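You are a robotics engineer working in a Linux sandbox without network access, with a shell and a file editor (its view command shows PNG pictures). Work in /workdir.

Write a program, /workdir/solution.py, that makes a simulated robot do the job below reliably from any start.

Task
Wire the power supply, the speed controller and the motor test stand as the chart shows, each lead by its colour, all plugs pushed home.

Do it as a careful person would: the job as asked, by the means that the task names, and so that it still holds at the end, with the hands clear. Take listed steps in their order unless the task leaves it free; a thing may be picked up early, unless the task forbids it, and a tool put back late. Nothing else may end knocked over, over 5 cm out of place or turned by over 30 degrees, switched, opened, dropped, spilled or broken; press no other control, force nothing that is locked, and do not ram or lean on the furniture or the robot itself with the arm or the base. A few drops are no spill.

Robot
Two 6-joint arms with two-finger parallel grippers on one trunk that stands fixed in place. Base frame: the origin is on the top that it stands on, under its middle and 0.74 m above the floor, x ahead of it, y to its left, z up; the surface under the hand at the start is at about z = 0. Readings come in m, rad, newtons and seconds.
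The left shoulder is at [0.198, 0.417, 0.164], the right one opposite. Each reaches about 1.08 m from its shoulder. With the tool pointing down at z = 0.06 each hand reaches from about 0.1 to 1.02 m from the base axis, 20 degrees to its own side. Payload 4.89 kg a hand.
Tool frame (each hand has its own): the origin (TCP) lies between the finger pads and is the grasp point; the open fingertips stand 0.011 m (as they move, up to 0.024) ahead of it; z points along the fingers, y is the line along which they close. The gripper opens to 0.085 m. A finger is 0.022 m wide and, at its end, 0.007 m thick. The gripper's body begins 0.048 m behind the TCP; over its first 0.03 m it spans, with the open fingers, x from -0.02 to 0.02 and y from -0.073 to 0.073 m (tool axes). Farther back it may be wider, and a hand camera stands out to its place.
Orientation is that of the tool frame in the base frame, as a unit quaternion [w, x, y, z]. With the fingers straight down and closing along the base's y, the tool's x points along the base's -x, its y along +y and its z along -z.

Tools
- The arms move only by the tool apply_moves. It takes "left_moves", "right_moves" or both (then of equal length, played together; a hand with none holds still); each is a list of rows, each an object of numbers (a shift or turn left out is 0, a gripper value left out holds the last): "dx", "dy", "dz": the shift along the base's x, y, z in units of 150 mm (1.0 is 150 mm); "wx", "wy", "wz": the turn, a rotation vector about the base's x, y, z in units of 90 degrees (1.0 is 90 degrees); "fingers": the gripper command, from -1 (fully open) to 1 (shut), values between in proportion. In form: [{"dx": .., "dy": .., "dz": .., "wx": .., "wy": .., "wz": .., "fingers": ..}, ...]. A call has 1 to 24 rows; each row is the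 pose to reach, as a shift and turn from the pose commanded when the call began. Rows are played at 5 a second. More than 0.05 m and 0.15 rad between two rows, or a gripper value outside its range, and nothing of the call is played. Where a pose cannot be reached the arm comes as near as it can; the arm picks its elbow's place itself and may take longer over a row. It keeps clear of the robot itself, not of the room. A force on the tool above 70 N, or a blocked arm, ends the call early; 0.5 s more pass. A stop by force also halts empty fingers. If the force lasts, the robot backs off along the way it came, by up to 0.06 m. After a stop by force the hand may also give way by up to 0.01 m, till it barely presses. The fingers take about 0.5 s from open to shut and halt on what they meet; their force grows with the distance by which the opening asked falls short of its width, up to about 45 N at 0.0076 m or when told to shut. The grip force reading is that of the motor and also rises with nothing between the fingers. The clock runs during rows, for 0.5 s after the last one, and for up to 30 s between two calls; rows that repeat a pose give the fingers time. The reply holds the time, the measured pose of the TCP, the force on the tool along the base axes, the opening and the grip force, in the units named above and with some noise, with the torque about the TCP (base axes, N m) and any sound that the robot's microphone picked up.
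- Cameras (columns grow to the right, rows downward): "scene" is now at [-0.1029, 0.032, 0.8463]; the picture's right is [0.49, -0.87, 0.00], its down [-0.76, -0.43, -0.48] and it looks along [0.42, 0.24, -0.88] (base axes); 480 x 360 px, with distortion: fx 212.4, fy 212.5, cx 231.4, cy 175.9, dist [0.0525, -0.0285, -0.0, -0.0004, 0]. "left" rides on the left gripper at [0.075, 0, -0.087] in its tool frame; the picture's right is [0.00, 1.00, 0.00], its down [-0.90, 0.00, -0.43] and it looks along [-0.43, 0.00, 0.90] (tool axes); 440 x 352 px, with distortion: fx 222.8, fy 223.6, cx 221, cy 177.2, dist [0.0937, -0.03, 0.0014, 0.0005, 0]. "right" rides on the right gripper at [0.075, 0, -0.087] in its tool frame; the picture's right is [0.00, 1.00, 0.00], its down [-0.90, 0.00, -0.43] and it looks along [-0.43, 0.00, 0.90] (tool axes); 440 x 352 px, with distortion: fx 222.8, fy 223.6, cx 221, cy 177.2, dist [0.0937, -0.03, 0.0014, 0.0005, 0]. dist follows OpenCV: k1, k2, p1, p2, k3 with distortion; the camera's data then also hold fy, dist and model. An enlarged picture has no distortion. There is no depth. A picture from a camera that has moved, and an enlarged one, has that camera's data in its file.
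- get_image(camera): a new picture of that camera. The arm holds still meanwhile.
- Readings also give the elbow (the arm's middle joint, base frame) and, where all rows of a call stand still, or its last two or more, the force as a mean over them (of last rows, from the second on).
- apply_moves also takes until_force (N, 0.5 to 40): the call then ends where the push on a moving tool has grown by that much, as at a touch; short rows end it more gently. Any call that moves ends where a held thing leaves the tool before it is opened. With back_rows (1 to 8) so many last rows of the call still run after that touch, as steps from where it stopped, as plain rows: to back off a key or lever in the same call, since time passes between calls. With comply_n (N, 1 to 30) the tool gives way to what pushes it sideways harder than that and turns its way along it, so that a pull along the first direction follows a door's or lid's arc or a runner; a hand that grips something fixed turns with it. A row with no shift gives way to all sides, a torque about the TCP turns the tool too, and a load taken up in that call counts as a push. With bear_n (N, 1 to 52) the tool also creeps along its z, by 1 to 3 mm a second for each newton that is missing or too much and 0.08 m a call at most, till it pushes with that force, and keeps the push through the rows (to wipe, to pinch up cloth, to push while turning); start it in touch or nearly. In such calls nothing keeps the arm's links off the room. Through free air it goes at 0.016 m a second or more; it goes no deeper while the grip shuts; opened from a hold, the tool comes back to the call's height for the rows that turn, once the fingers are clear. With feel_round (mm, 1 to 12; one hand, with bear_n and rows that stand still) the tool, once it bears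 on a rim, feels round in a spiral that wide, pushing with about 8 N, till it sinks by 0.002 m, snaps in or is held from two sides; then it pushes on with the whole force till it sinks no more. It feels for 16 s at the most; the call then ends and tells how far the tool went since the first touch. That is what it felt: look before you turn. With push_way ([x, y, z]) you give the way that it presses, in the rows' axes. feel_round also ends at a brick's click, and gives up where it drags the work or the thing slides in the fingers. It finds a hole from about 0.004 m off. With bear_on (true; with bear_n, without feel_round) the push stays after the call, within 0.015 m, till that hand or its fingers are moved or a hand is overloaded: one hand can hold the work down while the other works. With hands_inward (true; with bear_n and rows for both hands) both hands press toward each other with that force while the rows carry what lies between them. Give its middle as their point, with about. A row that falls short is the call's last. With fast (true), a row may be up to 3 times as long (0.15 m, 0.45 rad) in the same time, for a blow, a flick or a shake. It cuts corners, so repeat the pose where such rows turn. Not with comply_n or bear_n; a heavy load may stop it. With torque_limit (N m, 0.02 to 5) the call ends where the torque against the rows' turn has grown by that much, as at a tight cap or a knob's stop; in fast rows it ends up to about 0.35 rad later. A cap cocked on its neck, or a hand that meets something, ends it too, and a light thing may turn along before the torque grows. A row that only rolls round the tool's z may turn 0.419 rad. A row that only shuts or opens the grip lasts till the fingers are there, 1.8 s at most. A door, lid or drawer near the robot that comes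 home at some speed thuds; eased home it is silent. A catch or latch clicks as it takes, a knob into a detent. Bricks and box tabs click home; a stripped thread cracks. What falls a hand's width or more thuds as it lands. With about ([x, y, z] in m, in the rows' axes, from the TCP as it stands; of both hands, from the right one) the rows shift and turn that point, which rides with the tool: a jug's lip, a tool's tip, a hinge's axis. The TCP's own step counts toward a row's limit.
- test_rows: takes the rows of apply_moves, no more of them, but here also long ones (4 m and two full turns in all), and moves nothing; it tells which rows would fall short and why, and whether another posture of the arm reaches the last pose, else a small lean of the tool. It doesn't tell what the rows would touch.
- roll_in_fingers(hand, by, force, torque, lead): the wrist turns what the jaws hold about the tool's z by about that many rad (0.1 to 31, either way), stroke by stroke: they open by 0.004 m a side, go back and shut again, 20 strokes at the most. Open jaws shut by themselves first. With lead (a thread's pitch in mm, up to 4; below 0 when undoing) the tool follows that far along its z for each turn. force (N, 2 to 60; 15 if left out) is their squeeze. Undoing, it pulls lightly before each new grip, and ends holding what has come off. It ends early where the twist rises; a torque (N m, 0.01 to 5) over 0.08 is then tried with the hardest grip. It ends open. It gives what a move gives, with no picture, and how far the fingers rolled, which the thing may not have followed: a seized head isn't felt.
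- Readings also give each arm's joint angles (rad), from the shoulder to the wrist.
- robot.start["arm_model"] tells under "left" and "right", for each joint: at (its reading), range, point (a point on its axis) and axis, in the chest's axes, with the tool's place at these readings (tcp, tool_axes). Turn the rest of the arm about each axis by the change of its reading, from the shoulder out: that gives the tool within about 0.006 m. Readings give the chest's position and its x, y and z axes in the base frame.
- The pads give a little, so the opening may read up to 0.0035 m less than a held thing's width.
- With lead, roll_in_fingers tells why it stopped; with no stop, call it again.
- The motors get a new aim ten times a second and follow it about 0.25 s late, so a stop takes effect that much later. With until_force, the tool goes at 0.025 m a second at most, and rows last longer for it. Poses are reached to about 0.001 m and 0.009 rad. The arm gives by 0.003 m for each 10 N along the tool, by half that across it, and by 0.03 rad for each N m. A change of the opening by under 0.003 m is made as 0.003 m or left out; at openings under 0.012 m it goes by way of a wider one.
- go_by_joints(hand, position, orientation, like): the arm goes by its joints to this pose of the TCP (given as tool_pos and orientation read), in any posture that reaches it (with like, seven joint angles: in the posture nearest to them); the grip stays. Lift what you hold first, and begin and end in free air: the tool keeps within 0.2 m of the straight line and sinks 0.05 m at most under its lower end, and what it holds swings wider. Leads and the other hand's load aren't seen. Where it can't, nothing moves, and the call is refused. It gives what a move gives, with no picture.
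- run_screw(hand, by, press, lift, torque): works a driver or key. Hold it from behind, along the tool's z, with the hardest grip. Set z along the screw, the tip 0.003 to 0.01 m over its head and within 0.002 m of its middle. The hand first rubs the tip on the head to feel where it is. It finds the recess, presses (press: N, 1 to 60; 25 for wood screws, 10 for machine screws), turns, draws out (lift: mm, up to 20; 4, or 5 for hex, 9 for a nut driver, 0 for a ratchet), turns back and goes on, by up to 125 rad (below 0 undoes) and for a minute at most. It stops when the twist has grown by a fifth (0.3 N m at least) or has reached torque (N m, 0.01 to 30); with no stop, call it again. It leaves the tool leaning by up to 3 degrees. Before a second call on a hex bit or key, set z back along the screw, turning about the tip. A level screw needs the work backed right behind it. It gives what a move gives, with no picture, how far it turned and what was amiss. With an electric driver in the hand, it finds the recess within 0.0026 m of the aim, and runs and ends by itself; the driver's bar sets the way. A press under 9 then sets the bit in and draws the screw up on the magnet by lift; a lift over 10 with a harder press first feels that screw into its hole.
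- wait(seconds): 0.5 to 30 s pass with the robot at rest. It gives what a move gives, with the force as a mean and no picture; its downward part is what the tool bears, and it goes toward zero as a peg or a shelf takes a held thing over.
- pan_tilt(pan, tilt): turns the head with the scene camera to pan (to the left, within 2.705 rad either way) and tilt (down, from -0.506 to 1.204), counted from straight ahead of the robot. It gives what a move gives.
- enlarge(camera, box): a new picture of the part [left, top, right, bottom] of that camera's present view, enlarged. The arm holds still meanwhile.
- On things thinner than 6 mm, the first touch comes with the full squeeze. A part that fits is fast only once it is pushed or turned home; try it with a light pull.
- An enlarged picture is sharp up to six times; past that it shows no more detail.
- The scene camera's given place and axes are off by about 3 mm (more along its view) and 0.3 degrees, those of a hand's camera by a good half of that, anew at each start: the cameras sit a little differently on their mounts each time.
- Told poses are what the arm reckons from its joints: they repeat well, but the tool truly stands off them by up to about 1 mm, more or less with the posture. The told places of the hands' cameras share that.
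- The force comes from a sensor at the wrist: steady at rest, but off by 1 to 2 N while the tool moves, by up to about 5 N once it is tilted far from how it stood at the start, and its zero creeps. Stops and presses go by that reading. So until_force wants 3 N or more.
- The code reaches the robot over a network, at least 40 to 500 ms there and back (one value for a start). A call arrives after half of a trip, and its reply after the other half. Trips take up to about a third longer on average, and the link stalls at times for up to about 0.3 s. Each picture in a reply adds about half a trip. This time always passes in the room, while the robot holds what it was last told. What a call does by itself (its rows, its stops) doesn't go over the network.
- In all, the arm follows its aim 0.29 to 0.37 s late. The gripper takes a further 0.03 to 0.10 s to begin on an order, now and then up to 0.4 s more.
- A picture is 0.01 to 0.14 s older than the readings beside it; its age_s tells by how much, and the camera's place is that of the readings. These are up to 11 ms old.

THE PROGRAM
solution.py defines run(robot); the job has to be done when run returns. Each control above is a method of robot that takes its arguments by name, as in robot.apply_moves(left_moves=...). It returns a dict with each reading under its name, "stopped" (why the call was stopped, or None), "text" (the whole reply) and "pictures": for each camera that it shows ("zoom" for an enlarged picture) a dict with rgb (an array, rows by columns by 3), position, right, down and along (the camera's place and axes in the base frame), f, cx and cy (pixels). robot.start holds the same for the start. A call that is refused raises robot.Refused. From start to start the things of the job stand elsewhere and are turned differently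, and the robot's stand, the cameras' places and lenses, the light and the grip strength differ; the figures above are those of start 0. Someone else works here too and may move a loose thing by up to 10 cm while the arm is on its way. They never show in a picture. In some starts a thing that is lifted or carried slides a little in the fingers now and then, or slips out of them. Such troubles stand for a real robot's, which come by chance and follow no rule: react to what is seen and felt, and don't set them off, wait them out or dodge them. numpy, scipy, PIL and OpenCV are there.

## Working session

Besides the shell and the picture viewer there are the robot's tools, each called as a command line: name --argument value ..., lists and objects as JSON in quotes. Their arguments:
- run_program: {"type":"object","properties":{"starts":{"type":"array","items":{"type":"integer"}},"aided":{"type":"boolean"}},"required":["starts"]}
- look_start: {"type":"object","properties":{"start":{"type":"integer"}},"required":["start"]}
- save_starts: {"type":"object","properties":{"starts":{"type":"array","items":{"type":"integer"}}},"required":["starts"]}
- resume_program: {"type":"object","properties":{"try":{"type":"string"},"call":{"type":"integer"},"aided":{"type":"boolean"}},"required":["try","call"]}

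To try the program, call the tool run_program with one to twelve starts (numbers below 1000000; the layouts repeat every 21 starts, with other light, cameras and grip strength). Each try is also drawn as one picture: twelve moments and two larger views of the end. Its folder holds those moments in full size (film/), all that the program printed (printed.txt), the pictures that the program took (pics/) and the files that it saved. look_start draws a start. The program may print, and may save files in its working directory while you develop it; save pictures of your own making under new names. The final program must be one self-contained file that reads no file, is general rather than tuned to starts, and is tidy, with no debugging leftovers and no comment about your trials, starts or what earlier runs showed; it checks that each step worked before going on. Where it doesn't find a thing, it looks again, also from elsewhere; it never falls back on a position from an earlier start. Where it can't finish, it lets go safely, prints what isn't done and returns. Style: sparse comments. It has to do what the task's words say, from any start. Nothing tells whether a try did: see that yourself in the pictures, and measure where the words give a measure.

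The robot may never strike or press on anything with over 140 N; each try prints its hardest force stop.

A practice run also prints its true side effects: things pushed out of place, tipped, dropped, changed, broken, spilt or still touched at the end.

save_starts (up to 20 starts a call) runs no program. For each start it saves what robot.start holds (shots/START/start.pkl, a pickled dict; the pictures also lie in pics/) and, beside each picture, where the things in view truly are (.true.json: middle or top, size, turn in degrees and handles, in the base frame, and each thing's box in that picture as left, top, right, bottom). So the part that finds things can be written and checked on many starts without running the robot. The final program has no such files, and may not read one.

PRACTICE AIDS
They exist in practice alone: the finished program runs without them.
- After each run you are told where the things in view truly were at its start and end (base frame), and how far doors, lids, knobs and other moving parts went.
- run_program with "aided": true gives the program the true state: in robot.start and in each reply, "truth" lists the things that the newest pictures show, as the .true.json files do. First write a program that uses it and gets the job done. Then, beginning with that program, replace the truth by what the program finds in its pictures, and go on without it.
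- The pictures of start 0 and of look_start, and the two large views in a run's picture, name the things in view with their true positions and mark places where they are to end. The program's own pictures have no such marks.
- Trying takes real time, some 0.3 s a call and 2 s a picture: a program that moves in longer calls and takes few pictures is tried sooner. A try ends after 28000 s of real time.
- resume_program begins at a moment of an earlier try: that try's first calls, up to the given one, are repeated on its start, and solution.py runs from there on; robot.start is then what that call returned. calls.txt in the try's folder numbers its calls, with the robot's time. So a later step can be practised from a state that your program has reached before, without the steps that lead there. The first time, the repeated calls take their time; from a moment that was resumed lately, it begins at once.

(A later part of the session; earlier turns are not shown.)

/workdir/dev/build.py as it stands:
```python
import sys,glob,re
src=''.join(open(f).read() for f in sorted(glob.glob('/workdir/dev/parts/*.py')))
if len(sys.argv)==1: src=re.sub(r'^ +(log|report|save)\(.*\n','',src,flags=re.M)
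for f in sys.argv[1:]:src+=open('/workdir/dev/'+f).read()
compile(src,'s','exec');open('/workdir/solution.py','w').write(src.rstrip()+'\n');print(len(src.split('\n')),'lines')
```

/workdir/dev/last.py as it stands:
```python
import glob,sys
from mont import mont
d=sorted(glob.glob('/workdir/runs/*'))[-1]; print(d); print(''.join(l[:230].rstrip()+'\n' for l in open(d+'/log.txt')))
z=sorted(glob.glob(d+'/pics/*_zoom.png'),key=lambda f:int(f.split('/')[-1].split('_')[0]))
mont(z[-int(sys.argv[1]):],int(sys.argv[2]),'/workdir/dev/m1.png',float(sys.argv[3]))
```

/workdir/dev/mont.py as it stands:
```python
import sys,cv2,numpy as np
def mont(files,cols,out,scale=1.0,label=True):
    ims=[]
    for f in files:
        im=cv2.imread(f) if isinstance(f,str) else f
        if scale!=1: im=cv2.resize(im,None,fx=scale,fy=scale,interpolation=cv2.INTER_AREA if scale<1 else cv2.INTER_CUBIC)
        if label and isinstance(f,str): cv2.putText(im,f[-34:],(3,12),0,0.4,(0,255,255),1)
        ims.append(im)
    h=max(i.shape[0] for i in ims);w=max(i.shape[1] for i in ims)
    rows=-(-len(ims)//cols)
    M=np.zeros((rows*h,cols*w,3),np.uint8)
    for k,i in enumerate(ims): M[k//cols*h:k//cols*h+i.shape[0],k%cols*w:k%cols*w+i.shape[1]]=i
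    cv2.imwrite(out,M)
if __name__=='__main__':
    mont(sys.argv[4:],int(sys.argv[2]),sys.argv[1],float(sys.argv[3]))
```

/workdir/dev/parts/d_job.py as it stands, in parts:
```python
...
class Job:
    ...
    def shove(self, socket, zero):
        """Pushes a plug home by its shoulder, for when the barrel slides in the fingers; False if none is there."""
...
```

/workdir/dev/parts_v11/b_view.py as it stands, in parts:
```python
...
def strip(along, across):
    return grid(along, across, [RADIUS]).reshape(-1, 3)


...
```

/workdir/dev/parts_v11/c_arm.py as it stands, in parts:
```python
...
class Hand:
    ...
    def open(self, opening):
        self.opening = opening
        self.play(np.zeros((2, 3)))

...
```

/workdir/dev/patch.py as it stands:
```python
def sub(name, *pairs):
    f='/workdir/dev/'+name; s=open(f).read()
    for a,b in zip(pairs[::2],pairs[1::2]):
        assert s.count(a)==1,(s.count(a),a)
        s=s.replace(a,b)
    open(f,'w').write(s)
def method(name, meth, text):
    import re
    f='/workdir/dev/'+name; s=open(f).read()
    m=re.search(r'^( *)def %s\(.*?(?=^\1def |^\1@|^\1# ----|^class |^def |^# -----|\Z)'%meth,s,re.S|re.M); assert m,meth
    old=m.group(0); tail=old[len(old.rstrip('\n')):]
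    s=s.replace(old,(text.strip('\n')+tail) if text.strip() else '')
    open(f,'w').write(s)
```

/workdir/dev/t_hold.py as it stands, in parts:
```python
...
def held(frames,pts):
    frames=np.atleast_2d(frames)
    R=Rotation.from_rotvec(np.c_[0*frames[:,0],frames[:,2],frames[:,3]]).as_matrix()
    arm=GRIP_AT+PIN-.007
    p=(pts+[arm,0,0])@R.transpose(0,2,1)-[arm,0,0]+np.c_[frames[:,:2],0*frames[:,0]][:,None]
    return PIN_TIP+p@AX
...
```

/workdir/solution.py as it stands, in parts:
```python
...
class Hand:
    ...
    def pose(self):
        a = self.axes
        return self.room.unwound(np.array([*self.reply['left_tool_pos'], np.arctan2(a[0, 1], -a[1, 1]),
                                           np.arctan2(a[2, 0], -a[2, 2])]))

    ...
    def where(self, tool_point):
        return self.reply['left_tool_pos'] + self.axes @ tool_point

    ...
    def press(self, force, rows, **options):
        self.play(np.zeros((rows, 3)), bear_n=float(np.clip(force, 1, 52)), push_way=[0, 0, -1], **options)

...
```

```bash
cd /workdir/dev; cp final_v11.py ../solution.py; python3 last.py 2 2 1.6
```

```text
/workdir/runs/051_start135
  1 run get_image 1s
  2 run mv10 10s t214.7 p[0.2438 0.44   0.0642] 359/-45 j6 2.82 F[ 1.5 -1.   0.9] T[0.09 0.12 0.01] w0.0240 g0
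before [([0.225, 0.44, 0.047], 1, [0.021, 0.073]), ([0.334, 0.302, 0.008], 75, [-0.006, 0.023])]
  3 shove<run mv2 9s t216.8 p[0.2439 0.4398 0.0644] 360/-45 j6 2.81 F[ 1.1 -1.   0.8] T[0.07 0.15 0.04] w0.0180 g0
  4 shove<run mv3 6s t218.3 p[0.2439 0.4399 0.079 ] 359/-45 j6 2.82 F[ 1.1 -0.7  0.1] T[0.12 0.08 0.  ] w0.0180 g0
  5 shove<run mv10 6s t221.3 p[0.2328 0.4401 0.0881] 360/-20 j6 2.54 F[ 0.2 -0.2 -0.6] T[0.05 0.04 0.03] w0.0180 g0
  6 shove<run mv5 11s t223.6 p[0.2328 0.4402 0.088 ] 360/-20 j6 2.55 F[-0.1  0.2 -0.6] T[0.08 0.02 0.02] w0.0072 g32
  7 push<shove mv5 13s t225.6 p[0.2335 0.4405 0.0869] 360/-21 j6 2.55 F[-6.6 -4.6 30.5] T[-0.06  0.43  0.06] w0.0072 g32
  8 push<shove mv5 11s t227.6 p[0.2337 0.4404 0.0867] 360/-21 j6 2.55 F[-7.7 -5.  33.7] T[-0.07  0.44  0.05] w0.0076 g32
      shoved 2.0 True
pressed [([0.225, 0.44, 0.046], 1, [0.02, 0.072]), ([0.334, 0.304, 0.008], 75, [-0.006, 0.023])]
  9 leave<run mv2 9s t230.2 p[0.2337 0.4403 0.0866] 360/-21 j6 2.55 F[ 0.2 -0.2 -0.1] T[0.05 0.03 0.03] w0.0244 g0
 10 leave<run mv6 8s t234.9 p[0.2654 0.4403 0.1606] 360/-20 j6 2.62 F[ 0.1 -0.4 -0.3] T[0.08 0.01 0.  ] w0.0244 g0
left [([0.225, 0.44, 0.046], 1, [0.02, 0.072]), ([0.334, 0.304, 0.008], 75, [-0.006, 0.023])]
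 11 unplug<run mv5 3s t237.4 p[0.2943 0.4393 0.1142] 359/-45 j6 2.85 F[ 1.  -0.6  0.4] T[0.1  0.05 0.03] w0.0244 g0
 12 unplug<run mv9 6s t240.1 p[0.2433 0.4396 0.0645] 359/-45 j6 2.81 F[ 1.4 -1.  -0.2] T[ 0.16  0.15 -0.02] w0.0244 g0
 13 unplug<run mv5 10s t242.5 p[0.2434 0.4395 0.0646] 359/-45 j6 2.81 F[ 1.2 -0.9  0.6] T[ 0.15  0.1  -0.01] w0.0116 g31
 14 unplug<run mv10 15s t245.6 p[0.2437 0.4395 0.0939] 359/-45 j6 2.82 F[ 0.6 -1.  -0.5] T[ 0.12  0.08 -0.03] w0.0116 g32  heard: pop
latched True
 15 sight<seat enlarge 1s
      held [-3.9 -0.4  1.5 -0.4] 0.85 ring [0.  0.3 3.8] 0.71
 16 enter<seat mv4 8s t249.0 p[0.2441 0.44   0.0836] 359/-45 j6 2.81 F[ 1.1 -1.   0.4] T[ 0.13  0.05 -0.01] w0.0116 g32
 17 enter<seat mv5 6s t250.9 p[0.2438 0.4398 0.0757] 359/-45 j6 2.81 F[ 0.5 -0.8  3.1] T[0.1  0.18 0.02] w0.0116 g32
      tip [-0.8  0.2 -4.4] depth 0.0
 18 push<seat mv5 7s t252.9 p[0.2441 0.4398 0.0686] 359/-46 j6 2.82 F[-1.  -0.2 13.1] T[0.06 0.26 0.06] w0.0116 g32
 19 push<seat mv5 11s t254.9 p[0.2439 0.4396 0.0641] 359/-46 j6 2.82 F[-4.8 -0.1 21.1] T[ 0.14  0.41 -0.01] w0.0116 g32  heard: snap
 20 push<seat mv5 15s t256.9 p[0.244  0.4397 0.0638] 359/-46 j6 2.82 F[-3.5 -1.9 32.2] T[0.08 0.59 0.02] w0.0116 g32
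      tip [ -1.3   0.1 -15.9] True
 21 leave<seat mv2 13s t258.9 p[0.244  0.4398 0.064 ] 359/-46 j6 2.82 F[ 1.5 -0.4  1.4] T[0.12 0.09 0.  ] w0.0236 g0
 22 leave<seat mv6 14s t263.6 p[0.3092 0.4386 0.1187] 360/-45 j6 2.88 F[ 0.5 -0.6  0.3] T[0.09 0.01 0.01] w0.0236 g0
again [([0.225, 0.44, 0.046], 1, [0.02, 0.072]), ([0.341, 0.305, 0.008], 75, [-0.006, 0.023])]
 23 run mv4 4s t265.9 p[0.284  0.4399 0.0767] 359/-45 j6 2.84 F[ 1.2 -1.   0.4] T[ 0.16  0.07 -0.02] w0.0496 g0
 24 run enlarge 1s
near [([0.225, 0.44, 0.046], 1, [0.02, 0.072]), ([0.341, 0.305, 0.008], 75, [-0.006, 0.023])]
```

View /workdir/dev/m1.png

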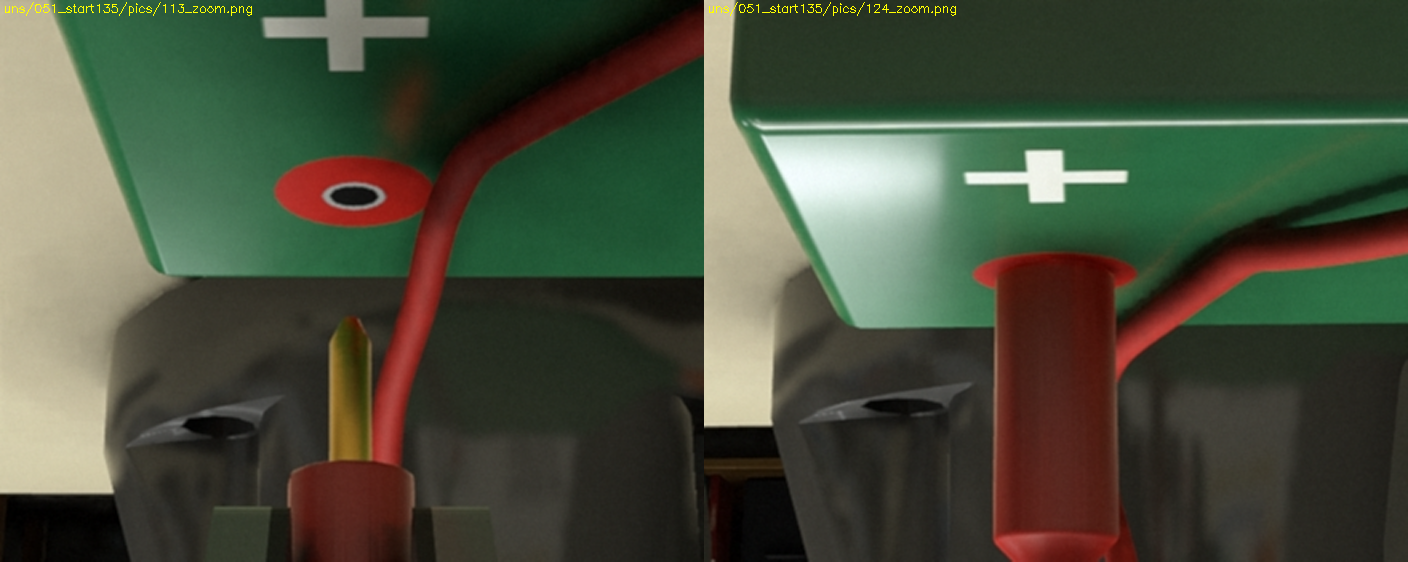

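```bash
cd /workdir/dev; cat > stat2.py <<'EOF'
import glob,re,sys
import numpy as np
rows=[]
for d in sorted(sum((glob.glob('/workdir/runs/%s_*'%p) for p in sys.argv[1:]),[])):
    L=open(d+'/log.txt').read().split('\n'); held=None
    for i,l in enumerate(L):
        m=re.match(r'\s+held \[(.*?)\]',l)
        if m: held=np.array(m[1].split(),float)
        m=re.match(r'\s+tip \[(.*)\] (True|False)',l)
        if m:
            p=[x for x in L[:i] if 'push<seat' in x][-1]; z=float(re.search(r'p\[(.*?)\]',p)[1].split()[2]); pitch=float(re.search(r'\] \d+/(-?\d+)',p)[1])
            top=.06 if z>.078 else .035
            corner=z-top+(.011*np.sin(np.radians(pitch))-.0235*np.cos(np.radians(pitch)))
            sh=next((x for x in L[i:i+16] if 'shoved' in x),'') if m[2]=='False' else ''
            rows.append((m[2]=='True',corner*1e3,float(m[1].split()[2]),held[0],sh.strip(),d[-12:]))
T=np.array([r[1:4] for r in rows if r[0]]); print(len(rows),len(T))
for k,n in enumerate(('corner','tip','held')): print(n,np.percentile(T[:,k],[0,2,5,10,25,50,75,90,100]).round(1))
for r in rows:
    if not r[0]: print('%.1f %.1f %.1f %s %s'%r[1:])
print('low corner, counted home')
for r in sorted((r for r in rows if r[0]),key=lambda r:r[1])[:25]: print('%.1f %.1f %.1f %s %s'%r[1:])
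EOF
python3 stat2.py 039 041; sed -n '/def push/,/def leave/p' parts/d_job.py
```

```text
    def push(self, forces, floor):
        """Presses down ever harder until the plug has snapped and sinks no more; False if the hand gets too low."""
        hand = self.hand
        for force in forces:
            height, snapped = hand.pose[2], hand.heard['snap']
            hand.press(force, 5)
            if hand.pose[2] < floor or not hand.holds:
                return False
            if snapped and hand.pose[2] > height - .0005:
                return True
        return False

    def shove(self, socket, zero):
        """Pushes a plug home by its shoulder, for when the barrel slides in the fingers; False if none is there."""
        hand, bearing = self.hand, self.seated[socket][3]
        shoulder = self.seated[socket][:3] + tool_axes(self.seated[socket]) @ PIN_TIP + (PIN + BARREL) * UP
        hand.open(PINCH)
        hand.go([shifted(hand.pose, .015 * UP)], step=.008)
        for pitch in rad([-20, -30, -40]):
            home = self.room.unwound(pose_with(FINGER_END, shoulder - .0045 * np.tan(pitch) * UP, bearing, pitch))
            if self.room.clearance(steps([hand.pose, shifted(home, .014 * UP), home]), PINCH) > 0:
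                break
        for proud in (.004, .009, .014):
            hand.go([shifted(home, proud * UP)], step=.012, opening=PINCH, rest=2)
            hand.close(.008)
            if hand.width < .0095:
                break
            hand.open(PINCH)
        if hand.holds:
            self.push(zero + np.array([28, 34, 40, 46]), home[2] - .004)
        log('      shoved', round((hand.pose[2] - home[2]) * 1e3, 1), hand.holds and hand.heard['snap'] > 0)
        return hand.holds

    def seat(self, socket):
        """Pushes the held plug home; if it won't go, sweeps the socket clear another way and tries again."""
        hand, bearing = self.hand, self.hand.pose[3]
        for again, strokes in enumerate(STROKES):
            seen = self.sight(socket, bearing)
            for count, stroke in enumerate(strokes):
                if seen.clear and (count or not again):
                    break
                self.sweep(socket, bearing, seen, toward(self.room.row[2] + stroke))
                seen = self.sight(socket, bearing)
            hand.heard['snap'] = 0
            tip, ring, zero = self.enter(socket, bearing, seen)
            mouth = ring + np.clip(hand.where(tip) - ring, -.001, .001) * [1, 1, 0]
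            self.seated[socket] = pose_with(PIN_TIP, mouth - PIN * UP, bearing, SET)
            self.doubted.add(socket)
            floor = pose_with(tip, ring - PIN * UP, *hand.pose[3:])[2] - .0015
            home = self.push(zero + np.array([20, 25, 30, 35, 40]), floor)
            log('      tip', ((hand.where(tip) - ring) * 1e3).round(1), home)
            if home or (self.shove(socket, zero) and hand.heard['snap']):
                self.doubted.remove(socket)
            self.update_room()
            self.leave()
            if socket not in self.doubted:
                return
            self.unplug(socket)
        raise Setback('the %s plug does not go home in %s' % (self.colour, SOCKETS[socket]))

    def leave(self, distance=.09):Traceback (most recent call last):
  File "/workdir/dev/stat2.py", line 11, in <module>
    p=[x for x in L[:i] if 'push<seat' in x][-1]; z=float(re.search(r'p\[(.*?)\]',p)[1].split()[2]); pitch=float(re.search(r'\] \d+/(-?\d+)',p)[1])
                                                                                                                 ~~~~~~~~~~~~~~~~~~~~~~~~~~~~~~^^^
TypeError: 'NoneType' object is not subscriptable
```

```bash
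cd /workdir/dev; sed -i "s#r'\\\\\] \\\\d+/(-?\\\\d+)'#r'\\\\] -?\\\\d+/(-?\\\\d+)'#" stat2.py; grep -n "pitch=" stat2.py | cut -c1-220; python3 stat2.py 039 041
```

```text
11:            p=[x for x in L[:i] if 'push<seat' in x][-1]; z=float(re.search(r'p\[(.*?)\]',p)[1].split()[2]); pitch=float(re.search(r'\] -?\d+/(-?\d+)',p)[1])
248 28
corner [1.5 1.6 2.4 3.7 4.5 5.2 6.7 8.8 9.7]
tip [-17.1 -17.1 -17.1 -16.7 -16.3 -15.8 -15.7 -15.5 -14.5]
held [-3.4 -3.2 -2.9 -2.4 -1.6 -0.8  0.6  3.8  4.6]
2.5 -19.3 -0.0 shoved -2.1 True 039_start101
6.6 -18.1 3.6 shoved 4.0 True 039_start101
3.8 -18.1 0.3 shoved 3.9 True 039_start101
5.9 -20.5 3.3 shoved 3.6 True 039_start101
2.9 -20.0 0.7 shoved 4.2 True 039_start101
1.0 -18.9 -2.5 shoved -0.6 True 039_start101
7.0 -17.7 2.8 shoved 3.2 True 039_start101
3.9 -19.5 1.1 shoved 3.5 True 039_start101
1.1 -19.7 -1.0 shoved 3.9 True 039_start101
5.4 -20.1 4.2 shoved 3.8 True 039_start101
1.9 -19.4 0.3 shoved 4.0 True /039_start84
1.3 -21.2 -1.2 shoved -0.5 True /039_start84
2.8 -18.9 0.5 shoved 4.1 True /039_start84
1.4 -21.4 -0.8 shoved -0.6 True /039_start84
1.2 -20.6 -0.2 shoved 4.3 True /039_start84
4.7 -18.6 1.2 shoved 2.8 True /039_start84
2.6 -20.0 0.1 shoved 3.1 True /039_start84
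6.6 -18.4 2.9 shoved 3.6 True /039_start84
5.2 -18.1 1.3 shoved 3.9 True /039_start84
1.9 -20.0 -0.0 shoved 2.9 True /039_start84
4.5 -18.0 0.1 shoved 3.7 True /039_start85
4.0 -17.7 0.6 shoved 4.3 True /039_start85
2.5 -21.2 1.0 shoved -0.4 True /039_start85
2.8 -19.0 0.2 shoved 3.1 True /039_start85
2.7 -18.5 -1.3 shoved 4.0 True /039_start85
5.0 -18.1 0.6 shoved -2.8 True /039_start85
7.8 -19.1 4.1 shoved -1.1 True /039_start85
7.5 -17.3 2.4 shoved 3.6 True /039_start85
1.8 -19.1 -1.4 shoved 3.4 True /039_start85
1.3 -18.2 -0.6 shoved 3.8 True /039_start86
1.3 -18.6 -0.6 shoved 0.9 True /039_start86
1.4 -18.9 0.0 shoved 3.6 True /039_start86
2.1 -17.8 -0.4 shoved 4.2 True /039_start86
1.2 -17.2 -2.1 shoved 3.2 True /039_start86
1.2 -19.6 0.3 shoved 3.0 True /039_start86
1.2 -18.4 -2.0 shoved -0.4 True /039_start86
2.2 -18.1 -0.1 shoved -0.6 True /039_start86
1.4 -19.0 -0.5 shoved 2.6 True /039_start86
0.7 -18.7 -0.4 shoved 3.8 True /039_start87
4.7 -18.3 2.4 shoved 3.1 True /039_start87
4.2 -18.6 -0.4 shoved 3.7 True /039_start87
2.4 -18.6 0.0 shoved 3.2 True /039_start87
4.8 -17.9 2.3 shoved 4.5 True /039_start87
3.6 -17.5 -0.4 shoved 3.2 False /039_start87
1.5 -17.2 -2.9 shoved -0.4 True /039_start87
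6.9 -18.4 4.6 shoved 3.6 True /039_start87
2.0 -20.0 1.2 shoved 3.4 True /039_start87
2.9 -21.1 3.4 shoved 3.6 True /039_start87
1.6 -18.8 -0.2 shoved -1.3 True /039_start88
1.6 -19.5 -0.8 shoved 4.0 True /039_start88
3.8 -17.6 0.2 shoved 3.6 True /039_start88
6.9 -17.7 3.6 shoved 4.0 True /039_start88
3.8 -18.0 0.2 shoved 4.0 True /039_start88
6.4 -17.9 0.8 shoved 3.2 True /039_start88
5.1 -17.6 0.8 shoved -2.0 True /039_start88
7.7 -17.2 3.3 shoved 4.2 True /039_start88
3.6 -17.7 -0.3 shoved -0.2 True /039_start88
7.3 -18.2 3.9 shoved -0.8 True /039_start88
0.5 -19.2 -0.4 shoved 4.2 True /039_start89
1.7 -18.5 -1.2 shoved 3.6 True /039_start89
1.8 -19.4 -0.6 shoved 3.0 True /039_start89
6.2 -17.1 0.0 shoved 3.1 True /039_start89
1.9 -18.9 0.4 shoved 3.3 True /039_start90
1.8 -19.3 0.5 shoved 3.2 True /039_start90
7.7 -17.4 4.0 shoved 3.4 True /039_start90
1.8 -19.2 0.0 shoved 3.2 True /039_start90
7.8 -20.1 7.2 shoved 3.9 True /039_start90
1.8 -18.4 -0.3 shoved 4.1 True /039_start90
4.3 -18.2 2.6 shoved 4.3 True /039_start90
4.1 -18.9 1.0 shoved 2.9 False /039_start91
3.3 -15.7 -3.2 shoved 0.5 True /039_start91
4.1 -18.0 -0.0 shoved 3.7 True /039_start91
3.4 -19.4 0.0 shoved 3.0 True /039_start91
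1.7 -20.3 -0.2 shoved 4.3 True /039_start91
1.6 -18.8 0.3 shoved 3.7 True /039_start91
6.0 -17.7 1.7 shoved 4.0 True /039_start91
3.5 -17.8 -1.5 shoved 3.7 True /039_start91
1.5 -21.2 0.8 shoved 4.0 True /039_start91
1.5 -20.9 0.6 shoved 0.5 True /039_start91
3.9 -18.4 0.0 shoved 3.8 True /039_start91
1.5 -19.7 -0.2 shoved 4.5 True /039_start92
2.5 -20.9 2.4 shoved 3.4 True /039_start92
2.1 -19.8 0.3 shoved 4.5 True /039_start92
7.3 -17.4 2.9 shoved 0.3 True /039_start92
1.4 -19.6 0.0 shoved 4.9 True /039_start92
2.2 -19.4 0.4 shoved 0.4 True /039_start92
3.9 -17.5 -0.5 shoved 3.6 True /039_start92
8.3 -17.7 4.0 shoved 4.2 True /039_start92
3.0 -21.9 3.1 shoved 4.2 True /039_start92
1.1 -19.7 -0.7 shoved 4.2 True /039_start92
4.7 -17.8 -0.6 shoved 3.8 True /039_start93
5.4 -18.4 0.2 shoved 3.3 True /039_start93
4.4 -18.4 -0.0 shoved 1.8 False /039_start93
1.8 -18.2 -3.1 shoved 1.3 False /039_start93
3.4 -19.9 0.4 shoved 3.8 True /039_start93
2.5 -20.2 -0.3 shoved 4.3 True /039_start93
5.1 -18.3 0.3 shoved 3.6 True /039_start93
6.1 -17.7 -0.4 shoved 3.3 True /039_start93
4.6 -18.9 0.5 shoved 3.6 True /039_start93
3.2 -20.2 0.4 shoved 3.0 True /039_start93
3.3 -19.5 -0.1 shoved 3.8 True /039_start93
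5.0 -19.6 2.2 shoved 3.7 True /039_start93
3.3 -18.7 0.3 shoved 3.8 True /039_start99
3.0 -19.7 0.2 shoved 3.0 True /039_start99
1.9 -20.1 0.5 shoved 4.5 True /039_start99
3.6 -17.4 0.2 shoved 4.0 True /039_start99
3.0 -18.2 0.7 shoved 4.1 True /039_start99
6.6 -17.8 2.9 shoved 3.7 True /039_start99
4.0 -17.8 0.1 shoved 3.5 True /039_start99
3.2 -20.6 2.6 shoved -0.2 True /039_start99
7.4 -18.3 4.8 shoved 0.2 True /039_start99
2.7 -18.1 -0.4 shoved 3.2 True 041_start100
0.7 -20.2 -2.0 shoved 4.3 True 041_start100
1.5 -18.8 -0.7 shoved 3.7 True 041_start100
1.5 -18.6 -1.0 shoved 4.0 True 041_start100
1.6 -17.7 -1.6 shoved 0.4 True 041_start100
4.5 -18.9 2.5 shoved 0.9 True 041_start100
5.5 -20.6 4.9 shoved 3.4 True 041_start100
1.8 -20.4 1.2 shoved 3.5 True 041_start100
4.2 -18.2 -0.0 shoved 2.7 True 041_start102
3.3 -18.6 0.6 shoved 3.9 True 041_start102
3.2 -19.3 0.3 shoved 4.3 True 041_start102
5.1 -18.1 -0.9 shoved 3.6 True 041_start102
3.5 -18.6 0.1 shoved 3.6 True 041_start102
3.6 -18.5 -0.1 shoved 3.8 True 041_start102
4.7 -20.9 3.4 shoved 3.0 True 041_start102
8.6 -17.5 3.6 shoved 3.6 True 041_start102
1.0 -17.9 -1.0 shoved 3.4 True 041_start103
4.5 -17.3 -1.3 shoved 3.5 True 041_start103
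1.6 -18.9 -0.4 shoved 3.8 True 041_start103
1.4 -19.1 -0.5 shoved 2.5 True 041_start103
2.4 -17.9 -0.5 shoved 3.8 True 041_start103
4.1 -19.3 2.5 shoved 4.0 True 041_start103
2.7 -18.1 0.4 shoved 3.2 True 041_start103
1.5 -20.6 1.7 shoved 1.3 True 041_start103
3.1 -17.6 0.5 shoved 3.9 True 041_start103
3.8 -17.7 -0.0 shoved 3.4 True 041_start104
0.2 -21.0 -0.8 shoved 4.5 True 041_start104
0.2 -20.5 1.1 shoved 3.9 True 041_start104
7.6 -17.3 3.6 shoved 4.1 True 041_start104
3.6 -18.3 0.4 shoved 3.7 True 041_start104
6.1 -19.1 2.9 shoved -0.7 True 041_start104
4.2 -17.5 0.4 shoved -1.8 True 041_start104
4.2 -17.7 0.8 shoved 4.0 True 041_start104
3.6 -19.1 0.9 shoved -1.9 True 041_start104
2.9 -18.1 -0.4 shoved 3.5 True 041_start104
3.7 -18.6 -0.1 shoved 3.9 True 041_start107
3.4 -18.9 -0.7 shoved 4.2 True 041_start107
4.2 -18.1 0.2 shoved 4.1 True 041_start107
1.6 -20.2 0.2 shoved 4.0 True 041_start107
1.5 -20.0 0.3 shoved 4.1 True 041_start107
6.7 -17.6 2.8 shoved 4.1 True 041_start107
3.8 -20.6 2.4 shoved 2.8 True 041_start107
4.9 -17.6 0.3 shoved 4.8 True 041_start107
1.7 -20.8 0.7 shoved 3.6 True 041_start107
8.3 -17.7 4.2 shoved 2.5 True 041_start107
3.6 -17.7 -0.8 shoved 3.4 True 041_start112
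4.8 -17.4 -0.6 shoved 3.7 True 041_start112
4.8 -18.5 1.0 shoved 3.9 True 041_start112
3.5 -18.6 -0.3 shoved 3.9 True 041_start112
4.2 -18.6 -0.7 shoved 3.3 True 041_start112
8.5 -17.3 3.6 shoved 3.8 True 041_start112
1.5 -20.3 -0.7 shoved 4.2 True 041_start112
1.8 -19.6 -0.6 shoved 4.1 True 041_start112
2.4 -20.8 0.8 shoved 4.3 True 041_start112
4.4 -17.5 -0.4 shoved 3.2 True 041_start114
0.6 -20.0 -0.1 shoved 3.8 True 041_start114
1.4 -20.1 -0.3 shoved 2.5 True 041_start114
0.5 -21.4 0.4 shoved 4.1 True 041_start114
1.6 -19.8 -0.7 shoved 4.5 True 041_start114
1.7 -18.1 -2.5 shoved 3.7 True 041_start114
1.7 -20.4 0.3 shoved 4.0 True 041_start114
1.6 -20.8 0.3 shoved 3.5 True 041_start114
4.9 -17.7 0.1 shoved -2.9 True 041_start114
7.1 -17.8 2.8 shoved 3.3 True 041_start114
0.8 -18.3 -1.9 shoved 3.2 True /041_start94
3.2 -18.6 0.9 shoved 3.5 True /041_start94
0.7 -18.2 -2.3 shoved 3.7 True /041_start94
4.0 -17.7 1.1 shoved 4.7 True /041_start94
1.7 -19.4 0.4 shoved 4.1 True /041_start94
1.6 -19.1 -0.2 shoved 4.1 True /041_start94
2.8 -18.4 0.4 shoved 3.7 True /041_start94
2.6 -20.3 1.1 shoved -0.9 True /041_start95
2.5 -17.3 -0.2 shoved 4.0 True /041_start95
4.1 -21.4 3.9 shoved 4.0 True /041_start95
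4.5 -20.2 3.0 shoved 3.5 True /041_start95
4.3 -17.7 0.2 shoved 4.2 True /041_start95
6.2 -20.5 4.8 shoved -2.0 True /041_start95
1.6 -19.2 -0.2 shoved 4.2 True /041_start95
3.6 -18.3 -0.3 shoved 3.9 True /041_start95
1.7 -20.0 -0.4 shoved 3.8 True /041_start95
1.8 -21.2 -0.3 shoved 3.0 True /041_start96
2.9 -21.2 1.6 shoved 3.4 True /041_start96
8.4 -17.8 4.0 shoved 3.2 True /041_start96
2.7 -21.0 0.7 shoved 4.0 True /041_start96
6.4 -20.2 3.7 shoved 3.7 True /041_start96
4.0 -19.7 0.5 shoved 4.1 True /041_start96
2.0 -20.2 -0.6 shoved 0.0 True /041_start96
5.8 -17.7 0.2 shoved 4.1 True /041_start96
8.0 -17.5 2.8 shoved 4.2 True /041_start96
7.7 -17.6 1.9 shoved 4.1 True /041_start96
6.0 -18.9 2.4 shoved -2.7 True /041_start96
1.6 -19.5 -0.4 shoved 3.3 True /041_start97
3.4 -17.6 -0.6 shoved 4.0 True /041_start97
1.5 -20.5 0.8 shoved 3.9 True /041_start97
7.7 -17.4 3.0 shoved 3.8 True /041_start97
1.5 -19.5 -0.4 shoved 3.5 True /041_start97
1.5 -19.8 0.1 shoved 3.9 True /041_start97
3.4 -18.8 1.1 shoved 4.0 True /041_start97
3.2 -17.2 -0.1 shoved 2.7 False /041_start98
2.2 -15.5 -2.8 shoved 3.0 False /041_start98
1.4 -20.0 0.3 shoved 3.5 True /041_start98
4.7 -17.4 1.1 shoved 4.5 True /041_start98
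4.1 -17.4 0.9 shoved 3.6 True /041_start98
5.9 -18.5 2.5 shoved 3.9 True /041_start98
3.0 -18.6 0.4 shoved 3.8 True /041_start98
5.1 -20.6 4.7 shoved 3.9 True /041_start98
2.1 -19.4 0.9 shoved -1.1 True /041_start98
5.4 -17.3 1.6 shoved 3.3 True /041_start98
4.6 -18.0 0.0 shoved 2.7 True /041_start98
low corner, counted home
1.5 -17.1 -3.4  /039_start85
1.8 -17.1 0.2  041_start103
3.5 -16.6 -1.2  /041_start94
3.8 -15.8 -1.3  /039_start86
4.2 -16.0 -2.6  041_start102
4.4 -15.7 -2.0  041_start100
4.5 -15.4 -0.1  /039_start90
4.5 -15.6 -2.3  /039_start99
4.6 -16.0 -2.1  /041_start98
4.8 -16.0 -1.4  /041_start97
4.9 -15.7 -1.5  041_start100
5.0 -16.4 0.6  /041_start94
5.1 -15.9 -0.1  /039_start87
5.2 -15.8 -3.0  /041_start95
5.2 -14.8 -2.0  041_start102
5.5 -15.7 -1.2  /041_start94
5.7 -15.6 -0.9  /039_start90
5.9 -16.0 0.8  /039_start89
6.6 -15.5 -0.8  /039_start89
6.7 -14.5 -1.2  /039_start90
6.7 -16.3 3.1  /039_start89
6.8 -16.4 -0.3  /039_start91
7.9 -15.5 0.2  /041_start97
8.6 -17.0 4.5  /039_start89
8.8 -15.8 3.2  /041_start97
```

```bash
cd /workdir/dev; cat > /tmp/p.py <<'EOF'
import sys; sys.path.insert(0,'/workdir/dev')
from patch import sub, method
method('parts/d_job.py','push','''
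    def push(self, forces, floor):
        """Presses down ever harder until the plug has snapped and sinks no more, or the hand gets too low."""
        hand = self.hand
        for force in forces:
            height, snapped = hand.pose[2], hand.heard['snap']
            hand.press(force, 5)
            if hand.pose[2] < floor or not hand.holds or (snapped and hand.pose[2] > height - .0005):
                return
''')
sub('parts/d_job.py',
'''"""Pushes a plug home by its shoulder, for when the barrel slides in the fingers; False if none is there."""''',
'''"""Pushes a plug the last bit by its shoulder, since the barrel slides in the fingers; False if none is there."""''',
"""            home = self.push(zero + np.array([20, 25, 30, 35, 40]), floor)
            log('      tip', ((hand.where(tip) - ring) * 1e3).round(1), home)
            if home or (self.shove(socket, zero) and hand.heard['snap']):
""","""            self.push(zero + np.array([20, 25, 30, 35, 40]), floor)
            log('      tip', ((hand.where(tip) - ring) * 1e3).round(1), False)
            if self.shove(socket, zero) and hand.heard['snap']:
""")
sub('parts/d_job.py','by its shoulder, since the barrel slides','by its shoulder, as the barrel slides')
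EOF
python3 /tmp/p.py; python3 build.py; diff final_v11.py ../solution.py; grep -n "self.push(" ../solution.py; awk 'length>120' ../solution.py; cp ../solution.py final_v12.py; rm -rf parts_v12; cp -r parts parts_v12
```

```text
1393 lines
1137c1137
<         """Presses down ever harder until the plug has snapped and sinks no more; False if the hand gets too low."""
---
>         """Presses down ever harder until the plug has snapped and sinks no more, or the hand gets too low."""
1142,1146c1142,1143
<             if hand.pose[2] < floor or not hand.holds:
<                 return False
<             if snapped and hand.pose[2] > height - .0005:
<                 return True
<         return False
---
>             if hand.pose[2] < floor or not hand.holds or (snapped and hand.pose[2] > height - .0005):
>                 return
1149c1146
<         """Pushes a plug home by its shoulder, for when the barrel slides in the fingers; False if none is there."""
---
>         """Pushes a plug the last bit by its shoulder, as the barrel slides in the fingers; False if none is there."""
1184,1185c1181,1182
<             home = self.push(zero + np.array([20, 25, 30, 35, 40]), floor)
<             if home or (self.shove(socket, zero) and hand.heard['snap']):
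---
>             self.push(zero + np.array([20, 25, 30, 35, 40]), floor)
>             if self.shove(socket, zero) and hand.heard['snap']:
1162:            self.push(zero + np.array([28, 34, 40, 46]), home[2] - .004)
1181:            self.push(zero + np.array([20, 25, 30, 35, 40]), floor)
```

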